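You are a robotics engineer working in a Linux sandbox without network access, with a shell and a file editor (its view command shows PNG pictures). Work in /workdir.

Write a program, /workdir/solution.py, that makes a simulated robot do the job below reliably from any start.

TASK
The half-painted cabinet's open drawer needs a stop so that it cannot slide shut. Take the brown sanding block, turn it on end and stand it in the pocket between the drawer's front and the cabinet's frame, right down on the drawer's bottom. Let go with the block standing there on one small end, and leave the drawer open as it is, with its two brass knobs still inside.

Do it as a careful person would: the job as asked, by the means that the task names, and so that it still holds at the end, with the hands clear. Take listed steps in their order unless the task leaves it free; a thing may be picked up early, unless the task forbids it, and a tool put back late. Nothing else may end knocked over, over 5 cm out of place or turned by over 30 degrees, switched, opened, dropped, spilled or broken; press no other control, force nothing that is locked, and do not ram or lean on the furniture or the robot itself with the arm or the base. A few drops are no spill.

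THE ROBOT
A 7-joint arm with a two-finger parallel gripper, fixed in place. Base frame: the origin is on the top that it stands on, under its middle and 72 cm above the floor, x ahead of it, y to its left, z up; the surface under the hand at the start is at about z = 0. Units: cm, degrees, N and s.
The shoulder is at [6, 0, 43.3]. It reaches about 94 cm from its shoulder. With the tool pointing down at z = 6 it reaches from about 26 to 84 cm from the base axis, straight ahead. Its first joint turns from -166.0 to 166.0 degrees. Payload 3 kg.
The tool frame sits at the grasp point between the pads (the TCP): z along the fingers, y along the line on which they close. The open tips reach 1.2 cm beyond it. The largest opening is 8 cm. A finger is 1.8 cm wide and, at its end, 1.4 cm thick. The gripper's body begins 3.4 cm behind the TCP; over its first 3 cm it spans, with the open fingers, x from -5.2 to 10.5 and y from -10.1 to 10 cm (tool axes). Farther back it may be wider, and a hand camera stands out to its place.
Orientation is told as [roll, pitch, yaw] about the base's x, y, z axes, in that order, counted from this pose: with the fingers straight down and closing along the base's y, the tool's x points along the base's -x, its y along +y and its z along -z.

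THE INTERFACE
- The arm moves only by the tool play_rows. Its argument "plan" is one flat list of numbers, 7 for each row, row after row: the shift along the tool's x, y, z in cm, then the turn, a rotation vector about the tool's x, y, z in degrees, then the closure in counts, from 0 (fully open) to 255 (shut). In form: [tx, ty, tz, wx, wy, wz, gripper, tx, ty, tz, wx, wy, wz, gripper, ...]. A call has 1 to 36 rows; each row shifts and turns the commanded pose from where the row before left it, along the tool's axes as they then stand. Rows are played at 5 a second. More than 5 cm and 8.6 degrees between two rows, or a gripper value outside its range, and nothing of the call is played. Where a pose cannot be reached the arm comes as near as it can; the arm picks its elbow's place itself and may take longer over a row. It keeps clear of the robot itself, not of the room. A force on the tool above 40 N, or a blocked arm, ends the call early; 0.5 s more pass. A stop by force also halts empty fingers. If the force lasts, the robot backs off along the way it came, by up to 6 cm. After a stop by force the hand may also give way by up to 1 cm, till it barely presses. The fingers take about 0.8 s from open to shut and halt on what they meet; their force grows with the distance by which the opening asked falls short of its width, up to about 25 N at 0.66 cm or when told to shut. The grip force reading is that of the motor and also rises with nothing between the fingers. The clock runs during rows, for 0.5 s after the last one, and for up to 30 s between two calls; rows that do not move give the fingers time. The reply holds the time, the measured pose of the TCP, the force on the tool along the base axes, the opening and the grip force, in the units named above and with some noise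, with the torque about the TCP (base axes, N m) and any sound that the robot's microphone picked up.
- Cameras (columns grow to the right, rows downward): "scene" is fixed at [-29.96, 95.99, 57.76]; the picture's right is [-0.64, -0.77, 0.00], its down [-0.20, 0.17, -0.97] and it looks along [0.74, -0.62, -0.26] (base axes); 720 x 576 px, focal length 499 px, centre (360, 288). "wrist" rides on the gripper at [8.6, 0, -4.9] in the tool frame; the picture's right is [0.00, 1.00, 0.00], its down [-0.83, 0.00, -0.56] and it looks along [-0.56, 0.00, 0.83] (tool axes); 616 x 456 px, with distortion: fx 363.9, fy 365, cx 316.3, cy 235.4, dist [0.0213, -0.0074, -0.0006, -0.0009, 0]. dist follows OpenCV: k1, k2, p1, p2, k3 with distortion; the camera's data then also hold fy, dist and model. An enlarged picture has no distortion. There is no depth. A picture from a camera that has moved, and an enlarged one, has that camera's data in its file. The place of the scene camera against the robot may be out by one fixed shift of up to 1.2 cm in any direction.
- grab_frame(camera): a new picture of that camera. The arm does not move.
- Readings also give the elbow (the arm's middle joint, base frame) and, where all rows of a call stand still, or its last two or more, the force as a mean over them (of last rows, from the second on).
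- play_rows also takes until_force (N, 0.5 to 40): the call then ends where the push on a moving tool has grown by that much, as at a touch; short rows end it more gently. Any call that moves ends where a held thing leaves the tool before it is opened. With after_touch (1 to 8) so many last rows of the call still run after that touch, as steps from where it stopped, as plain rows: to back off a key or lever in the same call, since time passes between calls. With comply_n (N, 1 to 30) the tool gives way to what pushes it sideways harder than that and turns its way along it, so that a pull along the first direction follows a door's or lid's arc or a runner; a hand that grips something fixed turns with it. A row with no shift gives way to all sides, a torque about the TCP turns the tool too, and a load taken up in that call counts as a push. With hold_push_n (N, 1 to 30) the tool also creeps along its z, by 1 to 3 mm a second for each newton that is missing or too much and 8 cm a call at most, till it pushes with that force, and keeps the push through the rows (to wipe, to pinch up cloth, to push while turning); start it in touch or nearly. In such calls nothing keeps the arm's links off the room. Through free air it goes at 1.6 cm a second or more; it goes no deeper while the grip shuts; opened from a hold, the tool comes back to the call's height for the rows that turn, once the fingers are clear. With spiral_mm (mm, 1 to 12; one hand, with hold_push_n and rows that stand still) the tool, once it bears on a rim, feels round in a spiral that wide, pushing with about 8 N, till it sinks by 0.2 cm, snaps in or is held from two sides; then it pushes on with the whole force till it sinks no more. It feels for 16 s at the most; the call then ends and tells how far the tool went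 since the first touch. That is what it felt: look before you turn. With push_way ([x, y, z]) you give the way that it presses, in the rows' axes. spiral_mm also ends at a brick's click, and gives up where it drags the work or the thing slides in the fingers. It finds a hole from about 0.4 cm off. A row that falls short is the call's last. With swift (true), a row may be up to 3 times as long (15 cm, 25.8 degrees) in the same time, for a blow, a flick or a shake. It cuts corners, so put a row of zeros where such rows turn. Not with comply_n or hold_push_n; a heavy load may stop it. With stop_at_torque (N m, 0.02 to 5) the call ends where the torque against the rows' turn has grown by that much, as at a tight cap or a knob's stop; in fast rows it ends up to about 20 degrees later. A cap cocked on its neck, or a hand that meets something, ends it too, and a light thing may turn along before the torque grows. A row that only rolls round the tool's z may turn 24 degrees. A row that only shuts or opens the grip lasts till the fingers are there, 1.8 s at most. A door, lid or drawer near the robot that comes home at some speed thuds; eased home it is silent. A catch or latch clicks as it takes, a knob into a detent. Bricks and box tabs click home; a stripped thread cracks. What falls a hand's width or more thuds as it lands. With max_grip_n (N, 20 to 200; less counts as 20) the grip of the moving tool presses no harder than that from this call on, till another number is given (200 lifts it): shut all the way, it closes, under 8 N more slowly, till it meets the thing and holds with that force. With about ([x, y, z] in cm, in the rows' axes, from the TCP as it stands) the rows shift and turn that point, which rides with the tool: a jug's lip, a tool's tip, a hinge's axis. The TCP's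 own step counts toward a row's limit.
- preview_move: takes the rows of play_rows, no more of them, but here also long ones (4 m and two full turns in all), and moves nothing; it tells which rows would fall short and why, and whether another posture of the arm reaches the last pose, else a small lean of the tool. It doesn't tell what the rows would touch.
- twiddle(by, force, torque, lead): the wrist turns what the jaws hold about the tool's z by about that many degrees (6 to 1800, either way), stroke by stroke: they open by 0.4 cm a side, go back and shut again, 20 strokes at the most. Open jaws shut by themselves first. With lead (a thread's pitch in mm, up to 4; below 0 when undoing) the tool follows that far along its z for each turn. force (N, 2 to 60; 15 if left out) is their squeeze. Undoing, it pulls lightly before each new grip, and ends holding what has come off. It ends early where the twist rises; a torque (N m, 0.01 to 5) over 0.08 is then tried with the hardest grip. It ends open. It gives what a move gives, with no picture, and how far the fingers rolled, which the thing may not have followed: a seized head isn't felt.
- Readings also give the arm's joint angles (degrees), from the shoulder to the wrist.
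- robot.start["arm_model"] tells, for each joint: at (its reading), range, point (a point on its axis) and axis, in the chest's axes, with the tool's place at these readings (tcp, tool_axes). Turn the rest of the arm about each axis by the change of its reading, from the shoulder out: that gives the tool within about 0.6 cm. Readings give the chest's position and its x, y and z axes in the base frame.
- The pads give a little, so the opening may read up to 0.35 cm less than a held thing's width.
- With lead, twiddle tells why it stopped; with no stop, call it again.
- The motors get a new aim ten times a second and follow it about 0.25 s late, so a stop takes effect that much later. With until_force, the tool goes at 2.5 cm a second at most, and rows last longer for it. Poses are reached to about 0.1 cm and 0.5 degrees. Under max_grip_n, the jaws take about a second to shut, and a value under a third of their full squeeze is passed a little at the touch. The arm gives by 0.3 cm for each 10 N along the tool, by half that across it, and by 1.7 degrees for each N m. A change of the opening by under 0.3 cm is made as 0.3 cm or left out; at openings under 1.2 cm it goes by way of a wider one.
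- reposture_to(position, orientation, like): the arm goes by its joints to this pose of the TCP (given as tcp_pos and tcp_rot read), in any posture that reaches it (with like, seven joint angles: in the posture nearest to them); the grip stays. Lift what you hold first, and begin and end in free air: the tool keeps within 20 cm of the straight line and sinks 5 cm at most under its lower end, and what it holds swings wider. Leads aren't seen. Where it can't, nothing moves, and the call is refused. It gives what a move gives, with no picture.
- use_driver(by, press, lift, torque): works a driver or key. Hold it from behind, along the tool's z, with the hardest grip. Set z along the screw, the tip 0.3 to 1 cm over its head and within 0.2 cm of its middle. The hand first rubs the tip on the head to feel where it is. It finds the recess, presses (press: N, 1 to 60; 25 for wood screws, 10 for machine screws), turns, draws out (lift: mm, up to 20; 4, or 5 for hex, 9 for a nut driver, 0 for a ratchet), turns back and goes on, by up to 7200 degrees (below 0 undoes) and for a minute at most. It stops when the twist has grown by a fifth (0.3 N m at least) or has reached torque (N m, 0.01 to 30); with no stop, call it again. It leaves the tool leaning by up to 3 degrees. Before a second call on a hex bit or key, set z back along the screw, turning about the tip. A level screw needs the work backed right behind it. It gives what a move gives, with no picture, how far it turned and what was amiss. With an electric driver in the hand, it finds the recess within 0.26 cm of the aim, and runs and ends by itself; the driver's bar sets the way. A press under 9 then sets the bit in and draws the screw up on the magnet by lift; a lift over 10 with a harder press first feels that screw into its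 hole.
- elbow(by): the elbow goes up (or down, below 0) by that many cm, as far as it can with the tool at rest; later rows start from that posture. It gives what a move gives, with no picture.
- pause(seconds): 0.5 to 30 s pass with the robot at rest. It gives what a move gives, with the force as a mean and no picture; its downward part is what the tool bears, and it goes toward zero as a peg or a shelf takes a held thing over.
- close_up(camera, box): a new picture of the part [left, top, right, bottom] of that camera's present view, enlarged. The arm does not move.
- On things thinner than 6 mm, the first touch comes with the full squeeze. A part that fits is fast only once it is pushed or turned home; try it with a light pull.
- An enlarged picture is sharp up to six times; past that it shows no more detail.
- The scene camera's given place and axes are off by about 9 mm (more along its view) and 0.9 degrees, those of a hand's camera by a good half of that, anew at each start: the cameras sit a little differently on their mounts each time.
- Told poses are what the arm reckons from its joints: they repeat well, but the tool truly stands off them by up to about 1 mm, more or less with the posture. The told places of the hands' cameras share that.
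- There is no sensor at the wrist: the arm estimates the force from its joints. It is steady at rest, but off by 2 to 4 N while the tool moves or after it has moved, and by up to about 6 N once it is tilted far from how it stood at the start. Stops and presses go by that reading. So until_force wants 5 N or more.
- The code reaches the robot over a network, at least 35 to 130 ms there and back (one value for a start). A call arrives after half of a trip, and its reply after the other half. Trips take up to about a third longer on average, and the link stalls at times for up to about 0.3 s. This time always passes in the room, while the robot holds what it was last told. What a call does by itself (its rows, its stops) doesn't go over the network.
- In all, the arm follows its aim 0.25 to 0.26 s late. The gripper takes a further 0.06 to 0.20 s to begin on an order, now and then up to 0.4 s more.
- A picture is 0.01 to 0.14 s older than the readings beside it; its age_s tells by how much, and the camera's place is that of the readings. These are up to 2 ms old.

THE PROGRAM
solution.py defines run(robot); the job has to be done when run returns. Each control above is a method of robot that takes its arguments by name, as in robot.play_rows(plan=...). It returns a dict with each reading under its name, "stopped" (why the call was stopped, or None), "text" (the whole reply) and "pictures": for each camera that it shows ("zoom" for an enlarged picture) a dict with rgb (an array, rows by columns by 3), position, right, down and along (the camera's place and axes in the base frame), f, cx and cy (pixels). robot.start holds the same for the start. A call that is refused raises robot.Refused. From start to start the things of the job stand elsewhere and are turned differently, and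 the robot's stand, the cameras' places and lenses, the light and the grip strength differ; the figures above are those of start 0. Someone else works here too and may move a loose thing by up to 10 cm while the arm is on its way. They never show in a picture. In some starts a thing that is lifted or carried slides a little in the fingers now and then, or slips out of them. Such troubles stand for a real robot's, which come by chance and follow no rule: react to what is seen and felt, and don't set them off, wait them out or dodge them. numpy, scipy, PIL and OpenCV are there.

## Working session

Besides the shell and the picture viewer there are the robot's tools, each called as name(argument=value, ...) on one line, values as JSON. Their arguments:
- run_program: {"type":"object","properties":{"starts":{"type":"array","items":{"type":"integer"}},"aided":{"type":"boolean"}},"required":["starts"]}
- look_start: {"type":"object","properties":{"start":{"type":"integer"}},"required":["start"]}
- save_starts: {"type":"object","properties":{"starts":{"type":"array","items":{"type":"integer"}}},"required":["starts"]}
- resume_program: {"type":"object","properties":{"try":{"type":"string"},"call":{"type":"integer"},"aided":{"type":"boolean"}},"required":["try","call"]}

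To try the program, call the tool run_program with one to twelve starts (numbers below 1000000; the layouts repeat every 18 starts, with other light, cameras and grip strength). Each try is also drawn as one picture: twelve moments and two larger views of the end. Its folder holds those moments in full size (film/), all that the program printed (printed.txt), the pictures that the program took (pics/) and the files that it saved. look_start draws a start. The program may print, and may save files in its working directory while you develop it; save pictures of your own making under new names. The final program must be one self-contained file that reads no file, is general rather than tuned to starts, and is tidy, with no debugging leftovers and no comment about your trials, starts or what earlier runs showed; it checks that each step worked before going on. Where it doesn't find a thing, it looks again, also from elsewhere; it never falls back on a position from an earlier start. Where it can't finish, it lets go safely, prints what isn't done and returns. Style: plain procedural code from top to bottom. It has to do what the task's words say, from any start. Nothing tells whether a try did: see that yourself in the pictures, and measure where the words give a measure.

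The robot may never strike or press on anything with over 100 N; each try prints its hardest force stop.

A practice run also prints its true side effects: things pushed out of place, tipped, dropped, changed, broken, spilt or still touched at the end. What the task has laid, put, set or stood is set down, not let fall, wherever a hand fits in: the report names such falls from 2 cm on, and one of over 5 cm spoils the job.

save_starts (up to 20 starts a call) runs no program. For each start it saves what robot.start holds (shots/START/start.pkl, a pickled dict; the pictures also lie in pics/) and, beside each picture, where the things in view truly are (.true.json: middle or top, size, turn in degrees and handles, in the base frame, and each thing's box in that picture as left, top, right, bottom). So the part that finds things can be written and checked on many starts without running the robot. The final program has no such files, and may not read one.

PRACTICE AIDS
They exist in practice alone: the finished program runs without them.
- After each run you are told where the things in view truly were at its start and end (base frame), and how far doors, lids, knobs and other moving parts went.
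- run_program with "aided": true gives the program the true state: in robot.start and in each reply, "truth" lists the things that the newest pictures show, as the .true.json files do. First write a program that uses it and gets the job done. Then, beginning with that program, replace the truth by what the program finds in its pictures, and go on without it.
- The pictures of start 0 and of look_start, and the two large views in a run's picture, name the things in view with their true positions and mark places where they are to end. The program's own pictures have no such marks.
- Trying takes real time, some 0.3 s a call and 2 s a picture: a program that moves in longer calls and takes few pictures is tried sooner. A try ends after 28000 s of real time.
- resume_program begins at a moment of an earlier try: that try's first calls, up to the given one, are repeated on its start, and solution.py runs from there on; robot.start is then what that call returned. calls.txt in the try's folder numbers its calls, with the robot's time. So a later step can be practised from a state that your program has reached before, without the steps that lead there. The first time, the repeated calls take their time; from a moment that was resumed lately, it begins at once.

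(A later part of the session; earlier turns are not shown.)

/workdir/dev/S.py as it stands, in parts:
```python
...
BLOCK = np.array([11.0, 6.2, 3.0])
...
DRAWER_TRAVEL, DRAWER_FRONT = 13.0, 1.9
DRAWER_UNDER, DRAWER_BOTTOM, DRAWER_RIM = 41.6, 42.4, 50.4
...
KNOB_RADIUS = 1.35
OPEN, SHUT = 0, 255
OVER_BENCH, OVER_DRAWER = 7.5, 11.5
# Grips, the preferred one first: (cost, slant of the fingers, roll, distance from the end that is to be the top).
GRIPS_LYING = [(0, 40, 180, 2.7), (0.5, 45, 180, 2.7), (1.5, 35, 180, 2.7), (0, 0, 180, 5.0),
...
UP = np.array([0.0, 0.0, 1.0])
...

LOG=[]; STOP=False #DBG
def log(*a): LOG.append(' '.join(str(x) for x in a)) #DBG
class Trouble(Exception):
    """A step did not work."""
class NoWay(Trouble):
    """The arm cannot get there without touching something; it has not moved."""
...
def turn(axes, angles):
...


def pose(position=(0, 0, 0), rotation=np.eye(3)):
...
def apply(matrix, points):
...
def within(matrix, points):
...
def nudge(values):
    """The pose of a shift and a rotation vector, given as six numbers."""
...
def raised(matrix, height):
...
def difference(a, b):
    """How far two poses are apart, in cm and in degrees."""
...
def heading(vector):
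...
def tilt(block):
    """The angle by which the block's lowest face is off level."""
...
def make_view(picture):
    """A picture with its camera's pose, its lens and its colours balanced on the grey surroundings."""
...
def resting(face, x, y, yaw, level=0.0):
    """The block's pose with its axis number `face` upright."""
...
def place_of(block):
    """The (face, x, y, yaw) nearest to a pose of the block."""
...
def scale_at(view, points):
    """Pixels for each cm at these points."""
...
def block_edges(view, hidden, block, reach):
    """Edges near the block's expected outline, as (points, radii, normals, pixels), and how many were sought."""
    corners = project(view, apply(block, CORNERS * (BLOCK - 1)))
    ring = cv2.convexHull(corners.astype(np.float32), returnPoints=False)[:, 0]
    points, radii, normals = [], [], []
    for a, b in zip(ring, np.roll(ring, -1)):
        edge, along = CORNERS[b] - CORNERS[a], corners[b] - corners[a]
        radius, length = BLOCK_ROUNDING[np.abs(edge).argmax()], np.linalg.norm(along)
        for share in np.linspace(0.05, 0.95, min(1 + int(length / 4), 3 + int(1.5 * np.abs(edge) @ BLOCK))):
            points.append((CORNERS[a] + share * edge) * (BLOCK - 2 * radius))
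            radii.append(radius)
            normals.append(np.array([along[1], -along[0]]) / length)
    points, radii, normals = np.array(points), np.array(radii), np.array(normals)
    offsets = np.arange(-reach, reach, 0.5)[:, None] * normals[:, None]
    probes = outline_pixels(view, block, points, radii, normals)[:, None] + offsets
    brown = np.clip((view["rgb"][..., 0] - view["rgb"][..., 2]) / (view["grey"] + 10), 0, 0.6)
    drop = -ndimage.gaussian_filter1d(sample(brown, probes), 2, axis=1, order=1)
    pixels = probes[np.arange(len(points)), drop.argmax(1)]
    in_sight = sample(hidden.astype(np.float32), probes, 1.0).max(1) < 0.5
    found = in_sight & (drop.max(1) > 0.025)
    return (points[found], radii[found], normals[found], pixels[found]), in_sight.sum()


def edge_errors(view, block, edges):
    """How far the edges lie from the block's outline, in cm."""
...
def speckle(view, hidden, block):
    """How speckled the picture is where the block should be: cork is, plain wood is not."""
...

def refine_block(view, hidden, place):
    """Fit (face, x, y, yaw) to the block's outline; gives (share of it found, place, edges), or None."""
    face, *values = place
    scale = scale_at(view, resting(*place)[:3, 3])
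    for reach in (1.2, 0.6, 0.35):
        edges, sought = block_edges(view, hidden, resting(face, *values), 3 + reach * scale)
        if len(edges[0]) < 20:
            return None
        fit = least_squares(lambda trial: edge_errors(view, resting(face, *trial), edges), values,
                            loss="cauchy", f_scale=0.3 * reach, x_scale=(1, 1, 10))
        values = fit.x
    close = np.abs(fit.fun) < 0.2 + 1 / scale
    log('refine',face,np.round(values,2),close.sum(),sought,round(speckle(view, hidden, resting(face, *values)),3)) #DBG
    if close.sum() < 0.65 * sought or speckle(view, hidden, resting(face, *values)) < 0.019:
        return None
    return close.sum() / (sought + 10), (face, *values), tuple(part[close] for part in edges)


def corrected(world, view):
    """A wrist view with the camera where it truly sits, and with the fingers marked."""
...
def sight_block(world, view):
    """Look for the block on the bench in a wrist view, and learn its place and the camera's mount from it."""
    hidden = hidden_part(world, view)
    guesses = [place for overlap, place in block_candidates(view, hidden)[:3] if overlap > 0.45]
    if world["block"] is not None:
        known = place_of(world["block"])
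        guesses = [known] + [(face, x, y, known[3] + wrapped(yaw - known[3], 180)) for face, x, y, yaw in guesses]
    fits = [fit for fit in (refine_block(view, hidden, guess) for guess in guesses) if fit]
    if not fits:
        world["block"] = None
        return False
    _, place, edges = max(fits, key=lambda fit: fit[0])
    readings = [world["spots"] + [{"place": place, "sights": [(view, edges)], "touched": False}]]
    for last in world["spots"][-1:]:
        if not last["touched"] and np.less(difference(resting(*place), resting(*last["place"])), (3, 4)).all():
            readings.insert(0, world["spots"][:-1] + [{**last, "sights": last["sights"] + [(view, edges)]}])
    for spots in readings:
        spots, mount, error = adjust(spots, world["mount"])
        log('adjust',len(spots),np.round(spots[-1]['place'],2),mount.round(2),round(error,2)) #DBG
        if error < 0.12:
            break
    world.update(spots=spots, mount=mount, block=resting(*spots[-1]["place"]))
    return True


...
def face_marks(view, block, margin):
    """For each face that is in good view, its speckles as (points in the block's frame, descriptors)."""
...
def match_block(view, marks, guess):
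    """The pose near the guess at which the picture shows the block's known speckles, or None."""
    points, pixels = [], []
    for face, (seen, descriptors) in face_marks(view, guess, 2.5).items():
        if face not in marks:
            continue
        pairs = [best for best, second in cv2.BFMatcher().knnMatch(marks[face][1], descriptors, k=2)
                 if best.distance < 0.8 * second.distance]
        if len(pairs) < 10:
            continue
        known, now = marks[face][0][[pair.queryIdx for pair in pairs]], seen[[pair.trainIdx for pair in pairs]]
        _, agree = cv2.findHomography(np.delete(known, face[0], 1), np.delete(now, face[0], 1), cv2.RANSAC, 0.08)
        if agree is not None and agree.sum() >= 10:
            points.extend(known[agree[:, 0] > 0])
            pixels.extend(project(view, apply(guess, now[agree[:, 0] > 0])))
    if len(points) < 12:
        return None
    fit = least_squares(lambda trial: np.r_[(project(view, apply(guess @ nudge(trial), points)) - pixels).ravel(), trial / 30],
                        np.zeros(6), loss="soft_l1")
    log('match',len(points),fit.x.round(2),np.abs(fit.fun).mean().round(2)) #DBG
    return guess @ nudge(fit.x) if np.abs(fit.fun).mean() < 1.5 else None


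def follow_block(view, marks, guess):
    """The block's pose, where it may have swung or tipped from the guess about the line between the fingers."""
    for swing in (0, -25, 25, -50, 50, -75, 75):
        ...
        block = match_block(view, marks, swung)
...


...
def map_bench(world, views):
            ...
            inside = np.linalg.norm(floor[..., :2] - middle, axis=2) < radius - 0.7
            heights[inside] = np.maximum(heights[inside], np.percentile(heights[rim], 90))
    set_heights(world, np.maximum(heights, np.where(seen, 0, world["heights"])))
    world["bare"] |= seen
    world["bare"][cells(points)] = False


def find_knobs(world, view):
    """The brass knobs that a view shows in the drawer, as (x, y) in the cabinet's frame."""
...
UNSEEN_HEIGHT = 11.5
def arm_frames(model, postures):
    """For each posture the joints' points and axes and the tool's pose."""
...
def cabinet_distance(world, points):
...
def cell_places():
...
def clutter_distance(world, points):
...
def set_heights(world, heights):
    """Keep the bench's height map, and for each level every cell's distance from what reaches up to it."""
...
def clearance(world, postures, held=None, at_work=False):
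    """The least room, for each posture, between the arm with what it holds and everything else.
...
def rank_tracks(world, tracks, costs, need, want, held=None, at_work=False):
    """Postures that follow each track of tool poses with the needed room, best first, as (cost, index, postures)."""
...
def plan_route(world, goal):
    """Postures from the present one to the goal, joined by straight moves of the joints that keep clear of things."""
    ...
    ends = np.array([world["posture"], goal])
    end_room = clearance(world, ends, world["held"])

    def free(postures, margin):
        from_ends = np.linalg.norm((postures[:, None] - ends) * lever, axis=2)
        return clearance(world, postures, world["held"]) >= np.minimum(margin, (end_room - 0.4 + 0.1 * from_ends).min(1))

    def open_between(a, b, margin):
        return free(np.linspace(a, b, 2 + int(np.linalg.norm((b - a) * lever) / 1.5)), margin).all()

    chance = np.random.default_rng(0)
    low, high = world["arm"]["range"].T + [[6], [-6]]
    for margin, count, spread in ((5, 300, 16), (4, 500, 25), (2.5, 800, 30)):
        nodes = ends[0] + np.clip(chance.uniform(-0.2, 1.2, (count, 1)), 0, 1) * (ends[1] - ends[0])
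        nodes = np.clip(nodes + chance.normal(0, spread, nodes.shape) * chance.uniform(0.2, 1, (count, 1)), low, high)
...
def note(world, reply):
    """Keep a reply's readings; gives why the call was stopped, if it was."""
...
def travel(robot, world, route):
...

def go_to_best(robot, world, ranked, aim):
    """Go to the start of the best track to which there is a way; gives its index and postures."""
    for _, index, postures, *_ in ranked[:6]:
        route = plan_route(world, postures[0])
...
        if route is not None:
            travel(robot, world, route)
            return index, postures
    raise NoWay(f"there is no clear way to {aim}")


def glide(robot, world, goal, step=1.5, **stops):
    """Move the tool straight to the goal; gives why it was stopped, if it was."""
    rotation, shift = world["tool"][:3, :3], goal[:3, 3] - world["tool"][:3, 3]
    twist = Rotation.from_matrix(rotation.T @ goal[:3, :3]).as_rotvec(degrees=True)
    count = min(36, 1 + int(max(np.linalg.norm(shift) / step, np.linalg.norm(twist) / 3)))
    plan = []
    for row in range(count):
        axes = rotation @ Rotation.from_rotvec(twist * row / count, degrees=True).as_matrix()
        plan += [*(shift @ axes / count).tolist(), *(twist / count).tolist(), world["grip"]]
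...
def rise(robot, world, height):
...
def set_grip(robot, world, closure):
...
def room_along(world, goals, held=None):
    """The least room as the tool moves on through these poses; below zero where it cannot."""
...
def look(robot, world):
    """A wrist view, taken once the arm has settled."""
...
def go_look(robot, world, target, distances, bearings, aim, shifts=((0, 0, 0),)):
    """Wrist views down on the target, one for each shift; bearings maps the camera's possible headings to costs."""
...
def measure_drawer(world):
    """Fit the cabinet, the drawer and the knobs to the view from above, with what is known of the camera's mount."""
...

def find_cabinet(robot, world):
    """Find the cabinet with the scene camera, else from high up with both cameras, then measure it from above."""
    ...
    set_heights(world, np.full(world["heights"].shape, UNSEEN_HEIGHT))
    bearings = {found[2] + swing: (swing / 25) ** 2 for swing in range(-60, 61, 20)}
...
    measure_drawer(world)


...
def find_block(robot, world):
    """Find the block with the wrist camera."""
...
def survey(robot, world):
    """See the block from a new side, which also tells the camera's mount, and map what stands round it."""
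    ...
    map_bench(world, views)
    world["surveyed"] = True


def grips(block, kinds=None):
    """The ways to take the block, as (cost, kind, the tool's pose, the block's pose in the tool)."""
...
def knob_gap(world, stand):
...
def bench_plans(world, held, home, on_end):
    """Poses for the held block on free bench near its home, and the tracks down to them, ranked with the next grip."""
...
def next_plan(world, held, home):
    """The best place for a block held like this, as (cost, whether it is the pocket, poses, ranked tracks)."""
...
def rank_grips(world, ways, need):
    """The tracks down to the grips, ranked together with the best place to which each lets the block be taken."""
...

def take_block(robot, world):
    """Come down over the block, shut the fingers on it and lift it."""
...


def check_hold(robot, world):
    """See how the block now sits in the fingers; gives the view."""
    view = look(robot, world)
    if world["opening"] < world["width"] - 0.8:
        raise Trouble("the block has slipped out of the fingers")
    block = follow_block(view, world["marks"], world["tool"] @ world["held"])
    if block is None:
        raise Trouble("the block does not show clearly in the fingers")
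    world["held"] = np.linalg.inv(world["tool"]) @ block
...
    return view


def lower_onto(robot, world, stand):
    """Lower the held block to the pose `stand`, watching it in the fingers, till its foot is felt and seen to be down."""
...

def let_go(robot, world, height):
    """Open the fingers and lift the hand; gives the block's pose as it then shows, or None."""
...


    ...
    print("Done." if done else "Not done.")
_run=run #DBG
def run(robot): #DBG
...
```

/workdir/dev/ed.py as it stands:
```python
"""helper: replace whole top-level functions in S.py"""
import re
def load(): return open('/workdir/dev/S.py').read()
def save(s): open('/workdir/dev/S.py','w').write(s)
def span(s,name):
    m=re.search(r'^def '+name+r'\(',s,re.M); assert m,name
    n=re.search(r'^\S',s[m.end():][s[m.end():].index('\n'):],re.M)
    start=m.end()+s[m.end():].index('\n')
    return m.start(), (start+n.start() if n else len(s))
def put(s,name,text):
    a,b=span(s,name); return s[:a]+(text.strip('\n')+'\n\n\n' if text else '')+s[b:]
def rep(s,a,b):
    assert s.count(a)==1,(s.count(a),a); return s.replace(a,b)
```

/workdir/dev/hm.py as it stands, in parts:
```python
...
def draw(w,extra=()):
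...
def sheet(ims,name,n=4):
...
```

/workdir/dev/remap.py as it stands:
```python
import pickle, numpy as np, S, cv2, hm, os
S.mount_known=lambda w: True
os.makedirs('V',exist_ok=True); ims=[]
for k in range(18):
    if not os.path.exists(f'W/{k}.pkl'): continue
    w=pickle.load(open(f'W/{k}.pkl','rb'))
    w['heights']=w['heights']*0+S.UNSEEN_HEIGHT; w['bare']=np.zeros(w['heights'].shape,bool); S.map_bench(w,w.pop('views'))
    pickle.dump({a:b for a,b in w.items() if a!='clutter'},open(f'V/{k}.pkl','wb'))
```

```bash
cd /workdir/dev && python - <<'E'
from ed import *
s=load()
s=rep(s,'''and how many were sought."""''','''and which parts are in sight."""''')
s=rep(s,"pixels[found]), in_sight.sum()","pixels[found]), in_sight")
s=put(s,'refine_block','''
def refine_block(view, hidden, place, expected):
    """Fit (face, x, y, yaw) to the block's outline; gives (share of it found, place, edges), or None.

    Where the block is not expected, its outline has to show well or its face has to be speckled.
    """
    face, *values = place
    scale = scale_at(view, resting(*place)[:3, 3])
    for reach in (1.2, 0.6, 0.35):
        edges, in_sight = block_edges(view, hidden, resting(face, *values), 3 + reach * scale)
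        if len(edges[0]) < 18:
            return None
        fit = least_squares(lambda trial: edge_errors(view, resting(face, *trial), edges), values,
                            loss="cauchy", f_scale=0.3 * reach, x_scale=(1, 1, 10))
        values = fit.x
    block, close = resting(face, *values), np.abs(fit.fun) < 0.2 + 1 / scale
    share = close.sum() / len(in_sight)
    log('refine',face,np.round(values,2),close.sum(),in_sight.sum(),len(in_sight),round(speckle(view, hidden, block),3)) #DBG
    if close.sum() < 0.65 * in_sight.sum():
        return None
    if ((expected and difference(block, resting(*place))[0] < 1.5) or share > 0.72
            or (share > 0.5 and speckle(view, hidden, block) > 0.025)):
        return share, (face, *values), tuple(part[close] for part in edges)
    return None
''')
s=rep(s,'''    if world["block"] is not None:
        known = place_of(world["block"])
''','''    known = None if world["block"] is None else place_of(world["block"])
    if known:
''')
s=rep(s,"refine_block(view, hidden, guess) for","refine_block(view, hidden, guess, guess is known) for")
s=rep(s,'''    return guess @ nudge(fit.x) if np.abs(fit.fun).mean() < 1.5 else None
''','''    near = np.less(difference(np.eye(4), nudge(fit.x)), (7, 45)).all()
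    return guess @ nudge(fit.x) if near and np.abs(fit.fun).mean() < 1.5 else None
''')
s=put(s,'follow_block','''
def follow_block(view, marks, guess, pivot):
    """The block's pose, where it may have swung from the guess about a point, in the plane of the pads; or None."""
    hinge = pose(pivot, view["tool"][:3, :3])
    for swing in (0, -25, 25, -50, 50, -75, 75):
        swung = hinge @ pose(rotation=turn("y", swing)) @ np.linalg.inv(hinge) @ guess
        block = match_block(view, marks, swung)
        if block is not None and np.greater(difference(block, swung), (1, 3)).any():
            block = match_block(view, marks, block)
        if block is not None:
            return block
    return None
''')
s=rep(s,'''            heights[inside] = np.maximum(heights[inside], np.percentile(heights[rim], 90))
''','''            heights[inside] = np.maximum(heights[inside], np.percentile(heights[rim], 90))
            world["vessels"].append((middle, radius))
''')
s=rep(s,'''    end_room = clearance(world, ends, world["held"])

    def free(postures, margin):
        from_ends = np.linalg.norm((postures[:, None] - ends) * lever, axis=2)
        return clearance(world, postures, world["held"]) >= np.minimum(margin, (end_room - 0.4 + 0.1 * from_ends).min(1))
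''','''
    def free(postures, margin):
        both = np.vstack([ends, postures])
        room = clearance(world, both, world["held"])
        if world["held"] is not None and margin > 3:  # Where there is a choice, nothing is carried over open paint.
            carried = (arm_frames(world["arm"], both)[2] @ world["held"])[:, :2, 3]
            for middle, radius in world["vessels"]:
                room = np.minimum(room, np.linalg.norm(carried - middle, axis=1) - radius)
        from_ends = np.linalg.norm((postures[:, None] - ends) * lever, axis=2)
        return room[2:] >= np.minimum(margin, (room[:2] - 0.4 + 0.1 * from_ends).min(1))
''')
s=rep(s,"    chance = np.random.default_rng(0)\n",'    chance = world["chance"]\n')
s=put(s,'go_to_best','''
def go_to_best(robot, world, ranked, aim):
    """Go to the start of the best track to which there is a way; gives its index and postures.

    Postures that have led to trouble come last.
    """
    def troubles(entry):
        return sum(np.abs(entry[2][0] - posture).max() < 12 for posture in world["shunned"])

    for _, index, postures, *_ in sorted(ranked, key=lambda entry: entry[0] + 5 * troubles(entry))[:8]:
        route = plan_route(world, postures[0])
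        log('go',aim,len(ranked),index,np.round(_,1),None if route is None else len(route)) #DBG
        if route is not None:
            world["aim"] = postures[0]
            travel(robot, world, route)
            return index, postures
        world["shunned"].append(postures[0])
    raise NoWay(f"there is no clear way to {aim}")
''')
s=rep(s,'''    bearings = {found[2] + swing: (swing / 25) ** 2 for swing in range(-60, 61, 20)}
    world["drawer_view"], = go_look(robot, world, apply(world["cabinet"], (-7, 0, 48)), (36, 30, 42), bearings, "the drawer")
    measure_drawer(world)
''','''    view_drawer(robot, world)
''')
s=rep(s,'''def find_cabinet(''','''def view_drawer(robot, world):
    bearings = {heading(world["cabinet"][:3, 0]) + swing: (swing / 25) ** 2 for swing in range(-60, 61, 20)}
    target = apply(world["cabinet"], (-7, 0, 48))
    world["drawer_view"], = go_look(robot, world, target, (36, 30, 42), bearings, "a view of the drawer")
    measure_drawer(world)


def find_cabinet(''')
s=rep(s,'''    world["surveyed"] = True
''','''    world["surveyed"] = world["block"][:2, 3]
''')
s=put(s,'take_block','''
def on_bench(block):
    return block[2, 3] < DRAWER_UNDER


def sight_again(world, view):
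    """Look for the loose block where it was last known to be, on the bench or in the drawer; gives whether it shows."""
    if on_bench(world["block"]):
        return sight_block(world, view)
    world["block"] = follow_block(view, world["marks"], world["block"], world["block"][:3, 3] - UP * BLOCK[0] / 2)
    return world["block"] is not None


def take_block(robot, world):
    """Come down over the block, shut the fingers on it and lift it."""
    planned = world["block"]
    ways = grips(planned)
    ranked = rank_grips(world, ways, 0.3) or rank_grips(world, ways, -0.7)
    if not on_bench(planned):  # There the block is known only from the side that the camera has seen.
        ranked = [entry for entry in ranked if ways[entry[1]][2][:3, 0] @ world["tool"][:3, 0] > 0.5]
    index, _ = go_to_best(robot, world, ranked, "the block")
    log('grip',ways[index][1]) #DBG
    for height in (OVER_BENCH - 3, 0):
        view = look(robot, world)
        if not sight_again(world, view) or np.greater(difference(planned, world["block"]), (0.8, 5)).any():
            raise Trouble("the block is not where it was")
        _, _, tool, held = grips(world["block"])[index]
        if glide(robot, world, raised(tool, height), 0.5, until_force=9):
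            raise Trouble("the fingers met something on the way down to the block")
    world["spots"][-1]["touched"] = True
    set_grip(robot, world, SHUT)
    if abs(world["opening"] + 0.15 - BLOCK @ np.abs(held[1, :3])) > 0.5:
        raise Trouble("the fingers did not close on the block's sides")
    marks = face_marks(corrected(world, view), tool @ held, -0.3)
    view = look(robot, world)
    block = match_block(view, marks, tool @ held)
    if block is None or np.greater(difference(block, tool @ held), (1.2, 10)).any():
        raise Trouble("the block does not sit in the fingers as it should")
    held = np.linalg.inv(world["tool"]) @ tool @ held
    held[1, 3] = 0
    world.update(held=held, marks=face_marks(view, world["tool"] @ held, -0.3), block=None, width=world["opening"])
    if on_bench(planned):
        world["home"] = planned[:3, 3] * (1, 1, 0)
    log('marks',{k:len(v[0]) for k,v in world['marks'].items()}) #DBG
    world["below"] = planned
    rise(robot, world, OVER_BENCH if on_bench(planned) else OVER_DRAWER)
''')
s=put(s,'check_hold','''
def check_hold(robot, world):
    """See how the block now sits in the fingers; gives the view."""
    view = look(robot, world)
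    if slipped(world):
        raise Trouble("the block has slipped out of the fingers")
    block = follow_block(view, world["marks"], world["tool"] @ world["held"], world["tool"][:3, 3])
    if block is None:
        raise Trouble("the block does not show clearly in the fingers")
    world["held"] = np.linalg.inv(world["tool"]) @ block
    log('hold',world['held'][:3,3].round(2),'block',block[:3,3].round(2),'tilt',tilt(block).round(1)) #DBG
    return view
''')
s=rep(s,'def check_hold(','''def slipped(world):
    return world["held"] is not None and world["opening"] < world["width"] - 0.8


def check_hold(''')
a=s.index('def let_go('); b=s.index('_run=run')
s=s[:a]+'''def let_go(robot, world):
    """Open the fingers and lift the hand off the block."""
    world.update(block=world["tool"] @ world["held"], held=None)
    set_grip(robot, world, OPEN)
    rise(robot, world, OVER_BENCH)


def set_on_bench(robot, world, places, ranked):
    """Set the held block down on the bench, where it can be taken in a better grip."""
    index, _ = go_to_best(robot, world, ranked, "a free spot of the bench")
    world["below"] = places[index]
    check_hold(robot, world)
    lower_onto(robot, world, places[index])
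    let_go(robot, world)
    view, block = look(robot, world), world["block"]
    seen = match_block(view, world["marks"], block)
    world.update(block=resting(*place_of(block)), surveyed=block[:2, 3])
    if (seen is None or np.greater(difference(seen, block), (1, 5)).any()) and not sight_block(world, view):
        raise Trouble("the block did not stay where it was set down")


def stand_in_drawer(robot, world, stands, ranked):
    """Carry the block over the pocket, stand it on the drawer's bottom and see that it stays so."""
    index, _ = go_to_best(robot, world, ranked, "the pocket")
    world["below"] = stands[index]
    knobs = find_knobs(world, check_hold(robot, world))
    log('knobs',np.round(knobs,1).tolist()) #DBG
    world["knobs"] = knobs if len(knobs) > 1 else knobs + world["knobs"]
    if knob_gap(world, stands[index]) < 0.8:
        raise Trouble("a knob lies where the block was to stand")
    if TEST: TEST(robot,world) #DBG
    lower_onto(robot, world, stands[index])
    let_go(robot, world)
    if not sight_again(world, look(robot, world)) or np.greater(difference(world["block"], stands[index]), (1.5, 6)).any():
        raise Trouble("the block did not stay standing in the pocket")
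    log('final',within(world['cabinet'],world['block'][:3,3]).round(2),tilt(world['block']).round(1)) #DBG


def next_step(robot, world):
    """Find and take the block unless it is held, and set it down at its next place; gives whether that is the pocket."""
    if world["drawer_view"] is None:
        find_cabinet(robot, world)
    if world["held"] is None:
        if world["block"] is None:
            find_block(robot, world)
        if on_bench(world["block"]) and (world["surveyed"] is None or np.linalg.norm(world["block"][:2, 3] - world["surveyed"]) > 3):
            survey(robot, world)
            import pickle; pickle.dump({k:v for k,v in world.items() if k not in('clutter','spots','drawer_view')},open('world.pkl','wb')) #DBG
        take_block(robot, world)
    check_hold(robot, world)
    _, to_pocket, places, ranked = next_plan(world, world["held"], world["home"])
    if to_pocket:
        stand_in_drawer(robot, world, places, ranked)
    else:
        set_on_bench(robot, world, places, ranked)
    return to_pocket


def put_back(robot, world):
    """Set the held block down by touch alone: on free bench if there is a way to it, else on what is under it."""
    plans = (bench_plans(world, world["held"], world["home"], on_end)[1] for on_end in (False, True))
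    try:
        go_to_best(robot, world, [entry for ranked in plans for entry in ranked], "a free spot of the bench")
    except (NoWay, robot.Refused):
        pass
    for _ in range(12):
        drop = min(world["tool"][2, 3] - 1.5, 8)
        if drop < 0.3 or glide(robot, world, raised(world["tool"], -drop), 0.25, until_force=6):
            break
    world["below"] = world["tool"] @ world["held"]
    let_go(robot, world)


def recover(robot, world, keep_hold):
    """After a trouble: free the hand, bring it up into open air and look where the block now is."""
    note(world, robot.pause(seconds=1))
    if slipped(world):
        world.update(held=None, block=world["below"])
    if world["held"] is not None and not keep_hold:
        put_back(robot, world)
    if world["held"] is None and world["grip"] != OPEN:
        set_grip(robot, world, OPEN)
    for _ in range(5):
        room = clearance(world, world["posture"][None], world["held"])[0]
        if room > 2.5 or room_along(world, [raised(world["tool"], 3)]) < min(room, 0.3):
            break
        glide(robot, world, raised(world["tool"], 3), 0.5, until_force=12)
    if world["block"] is not None:
        sight_again(world, look(robot, world))


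def last_look(robot, world):
    """Draw the hand back to where it sees the whole drawer, and tell how things stand."""
    opened = world["drawer_out"]
    try:
        rise(robot, world, 4)
        view_drawer(robot, world)
    except (Trouble, robot.Refused) as trouble:
        print(f"The block stands in the pocket, but the drawer and its knobs are not checked: {trouble}.")
        return
    if world["drawer_out"] < opened - 1.5 or len(world["knobs"]) < 2:
        print(f"The block stands in the pocket, but the drawer is out by {world['drawer_out']:.1f} cm "
              f"({opened:.1f} cm before) and shows {len(world['knobs'])} of its two knobs.")
    else:
        print("Done: the block stands in the pocket, and the drawer is open with both knobs in it.")


def run(robot):
    start = robot.start
    arm = {name: np.array(values, float) for name, values in start["arm_model"].items()}
    world = {"arm": {**arm, "chest": np.array(start["chest position"], float)}, "grip": OPEN, "mount": np.zeros(6),
             "cabinet": None, "drawer_view": None, "drawer_out": DRAWER_TRAVEL,
             "block": None, "held": None, "spots": [], "surveyed": None, "vessels": [],
             "bare": np.zeros(cell_places().shape[:2], bool), "shunned": [], "chance": np.random.default_rng(0)}
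    note(world, start)
    world["aim"] = world["posture"]
    world["camera"] = np.linalg.inv(world["tool"]) @ make_view(start["pictures"]["wrist"])["pose"]
    set_heights(world, np.full(world["bare"].shape, UNSEEN_HEIGHT))
    setbacks, reason = 0, "no grip has led to the pocket"
    for _ in range(MOST_STEPS):
        try:
            if setbacks:
                recover(robot, world, keep_hold=setbacks % 3 > 0)
            if next_step(robot, world):
                last_look(robot, world)
                return
            setbacks = 0
        except (Trouble, robot.Refused) as trouble:
            setbacks += 1
            reason = "the block has slipped out of the fingers" if slipped(world) else str(trouble)
            print(f"Setback: {reason}.")
            log('TROUBLE',reason) #DBG
            if isinstance(trouble, NoWay):
                world["surveyed"] = None
            if not slipped(world):
                world["shunned"].append(world["aim"])
            if setbacks == MOST_SETBACKS:
                break
    for _ in range(3):
        try:
            recover(robot, world, keep_hold=False)
            break
        except (Trouble, robot.Refused) as trouble:
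            print(f"Setback in letting go: {trouble}.")
    print(f"Not done: the block has not been stood in the drawer's pocket; {reason}.")
'''+s[b:]
s=rep(s,"OPEN, SHUT = 0, 255\n","OPEN, SHUT = 0, 255\nMOST_STEPS, MOST_SETBACKS = 50, 12\n")
s=rep(s,"STOP=False","TEST=None")
save(s)
E
sed -i "s/w\['bare'\]=np.zeros/w['vessels']=[]; w['chance']=np.random.default_rng(0); w['bare']=np.zeros/" remap.py; python remap.py
cat > kin2.py <<'E'
from kin import *
rng=np.random.default_rng(int(sys.argv[1])); ims=[]; tot=bad=tight=0
for k in range(18):
    if not os.path.exists(f'V/{k}.pkl'): continue
    w=pickle.load(open(f'V/{k}.pkl','rb')); S.set_heights(w,w['heights']); b0=w['block']; extra=[]; n=0
    sole=np.array([(x,y,0) for x in np.linspace(-5.5,5.5,8) for y in np.linspace(-3.1,3.1,5)])
    while n<30:
        a=rng.uniform(0,7); b=S.pose(rng.uniform(5,10)*np.array([np.cos(a),np.sin(a),0]))@b0
        P=S.apply(b,sole)*(1,1,0)
        if S.clutter_distance(w,P).min()<0.5 or S.cabinet_distance(w,P).min()<1: continue
        n+=1; w['block']=b; ways=S.grips(b)
        r=S.rank_tracks(w,[[S.raised(t,h) for h in (7.5,3,0)] for _,_,t,_ in ways],np.zeros(len(ways)),-0.7,2.5,at_work=True)
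        tot+=1
        if not r: bad+=1; extra.append(b)
        elif max(x[3] for x in r)<0.3: tight+=1
    w['block']=b0; ims.append(hm.draw(w,extra))
print(tot,bad,tight); hm.sheet([cv2.resize(i,None,fx=.75,fy=.75,interpolation=cv2.INTER_AREA) for i in ims],'hm.png')
E
python kin2.py 0
```

```text
480 10 22
```

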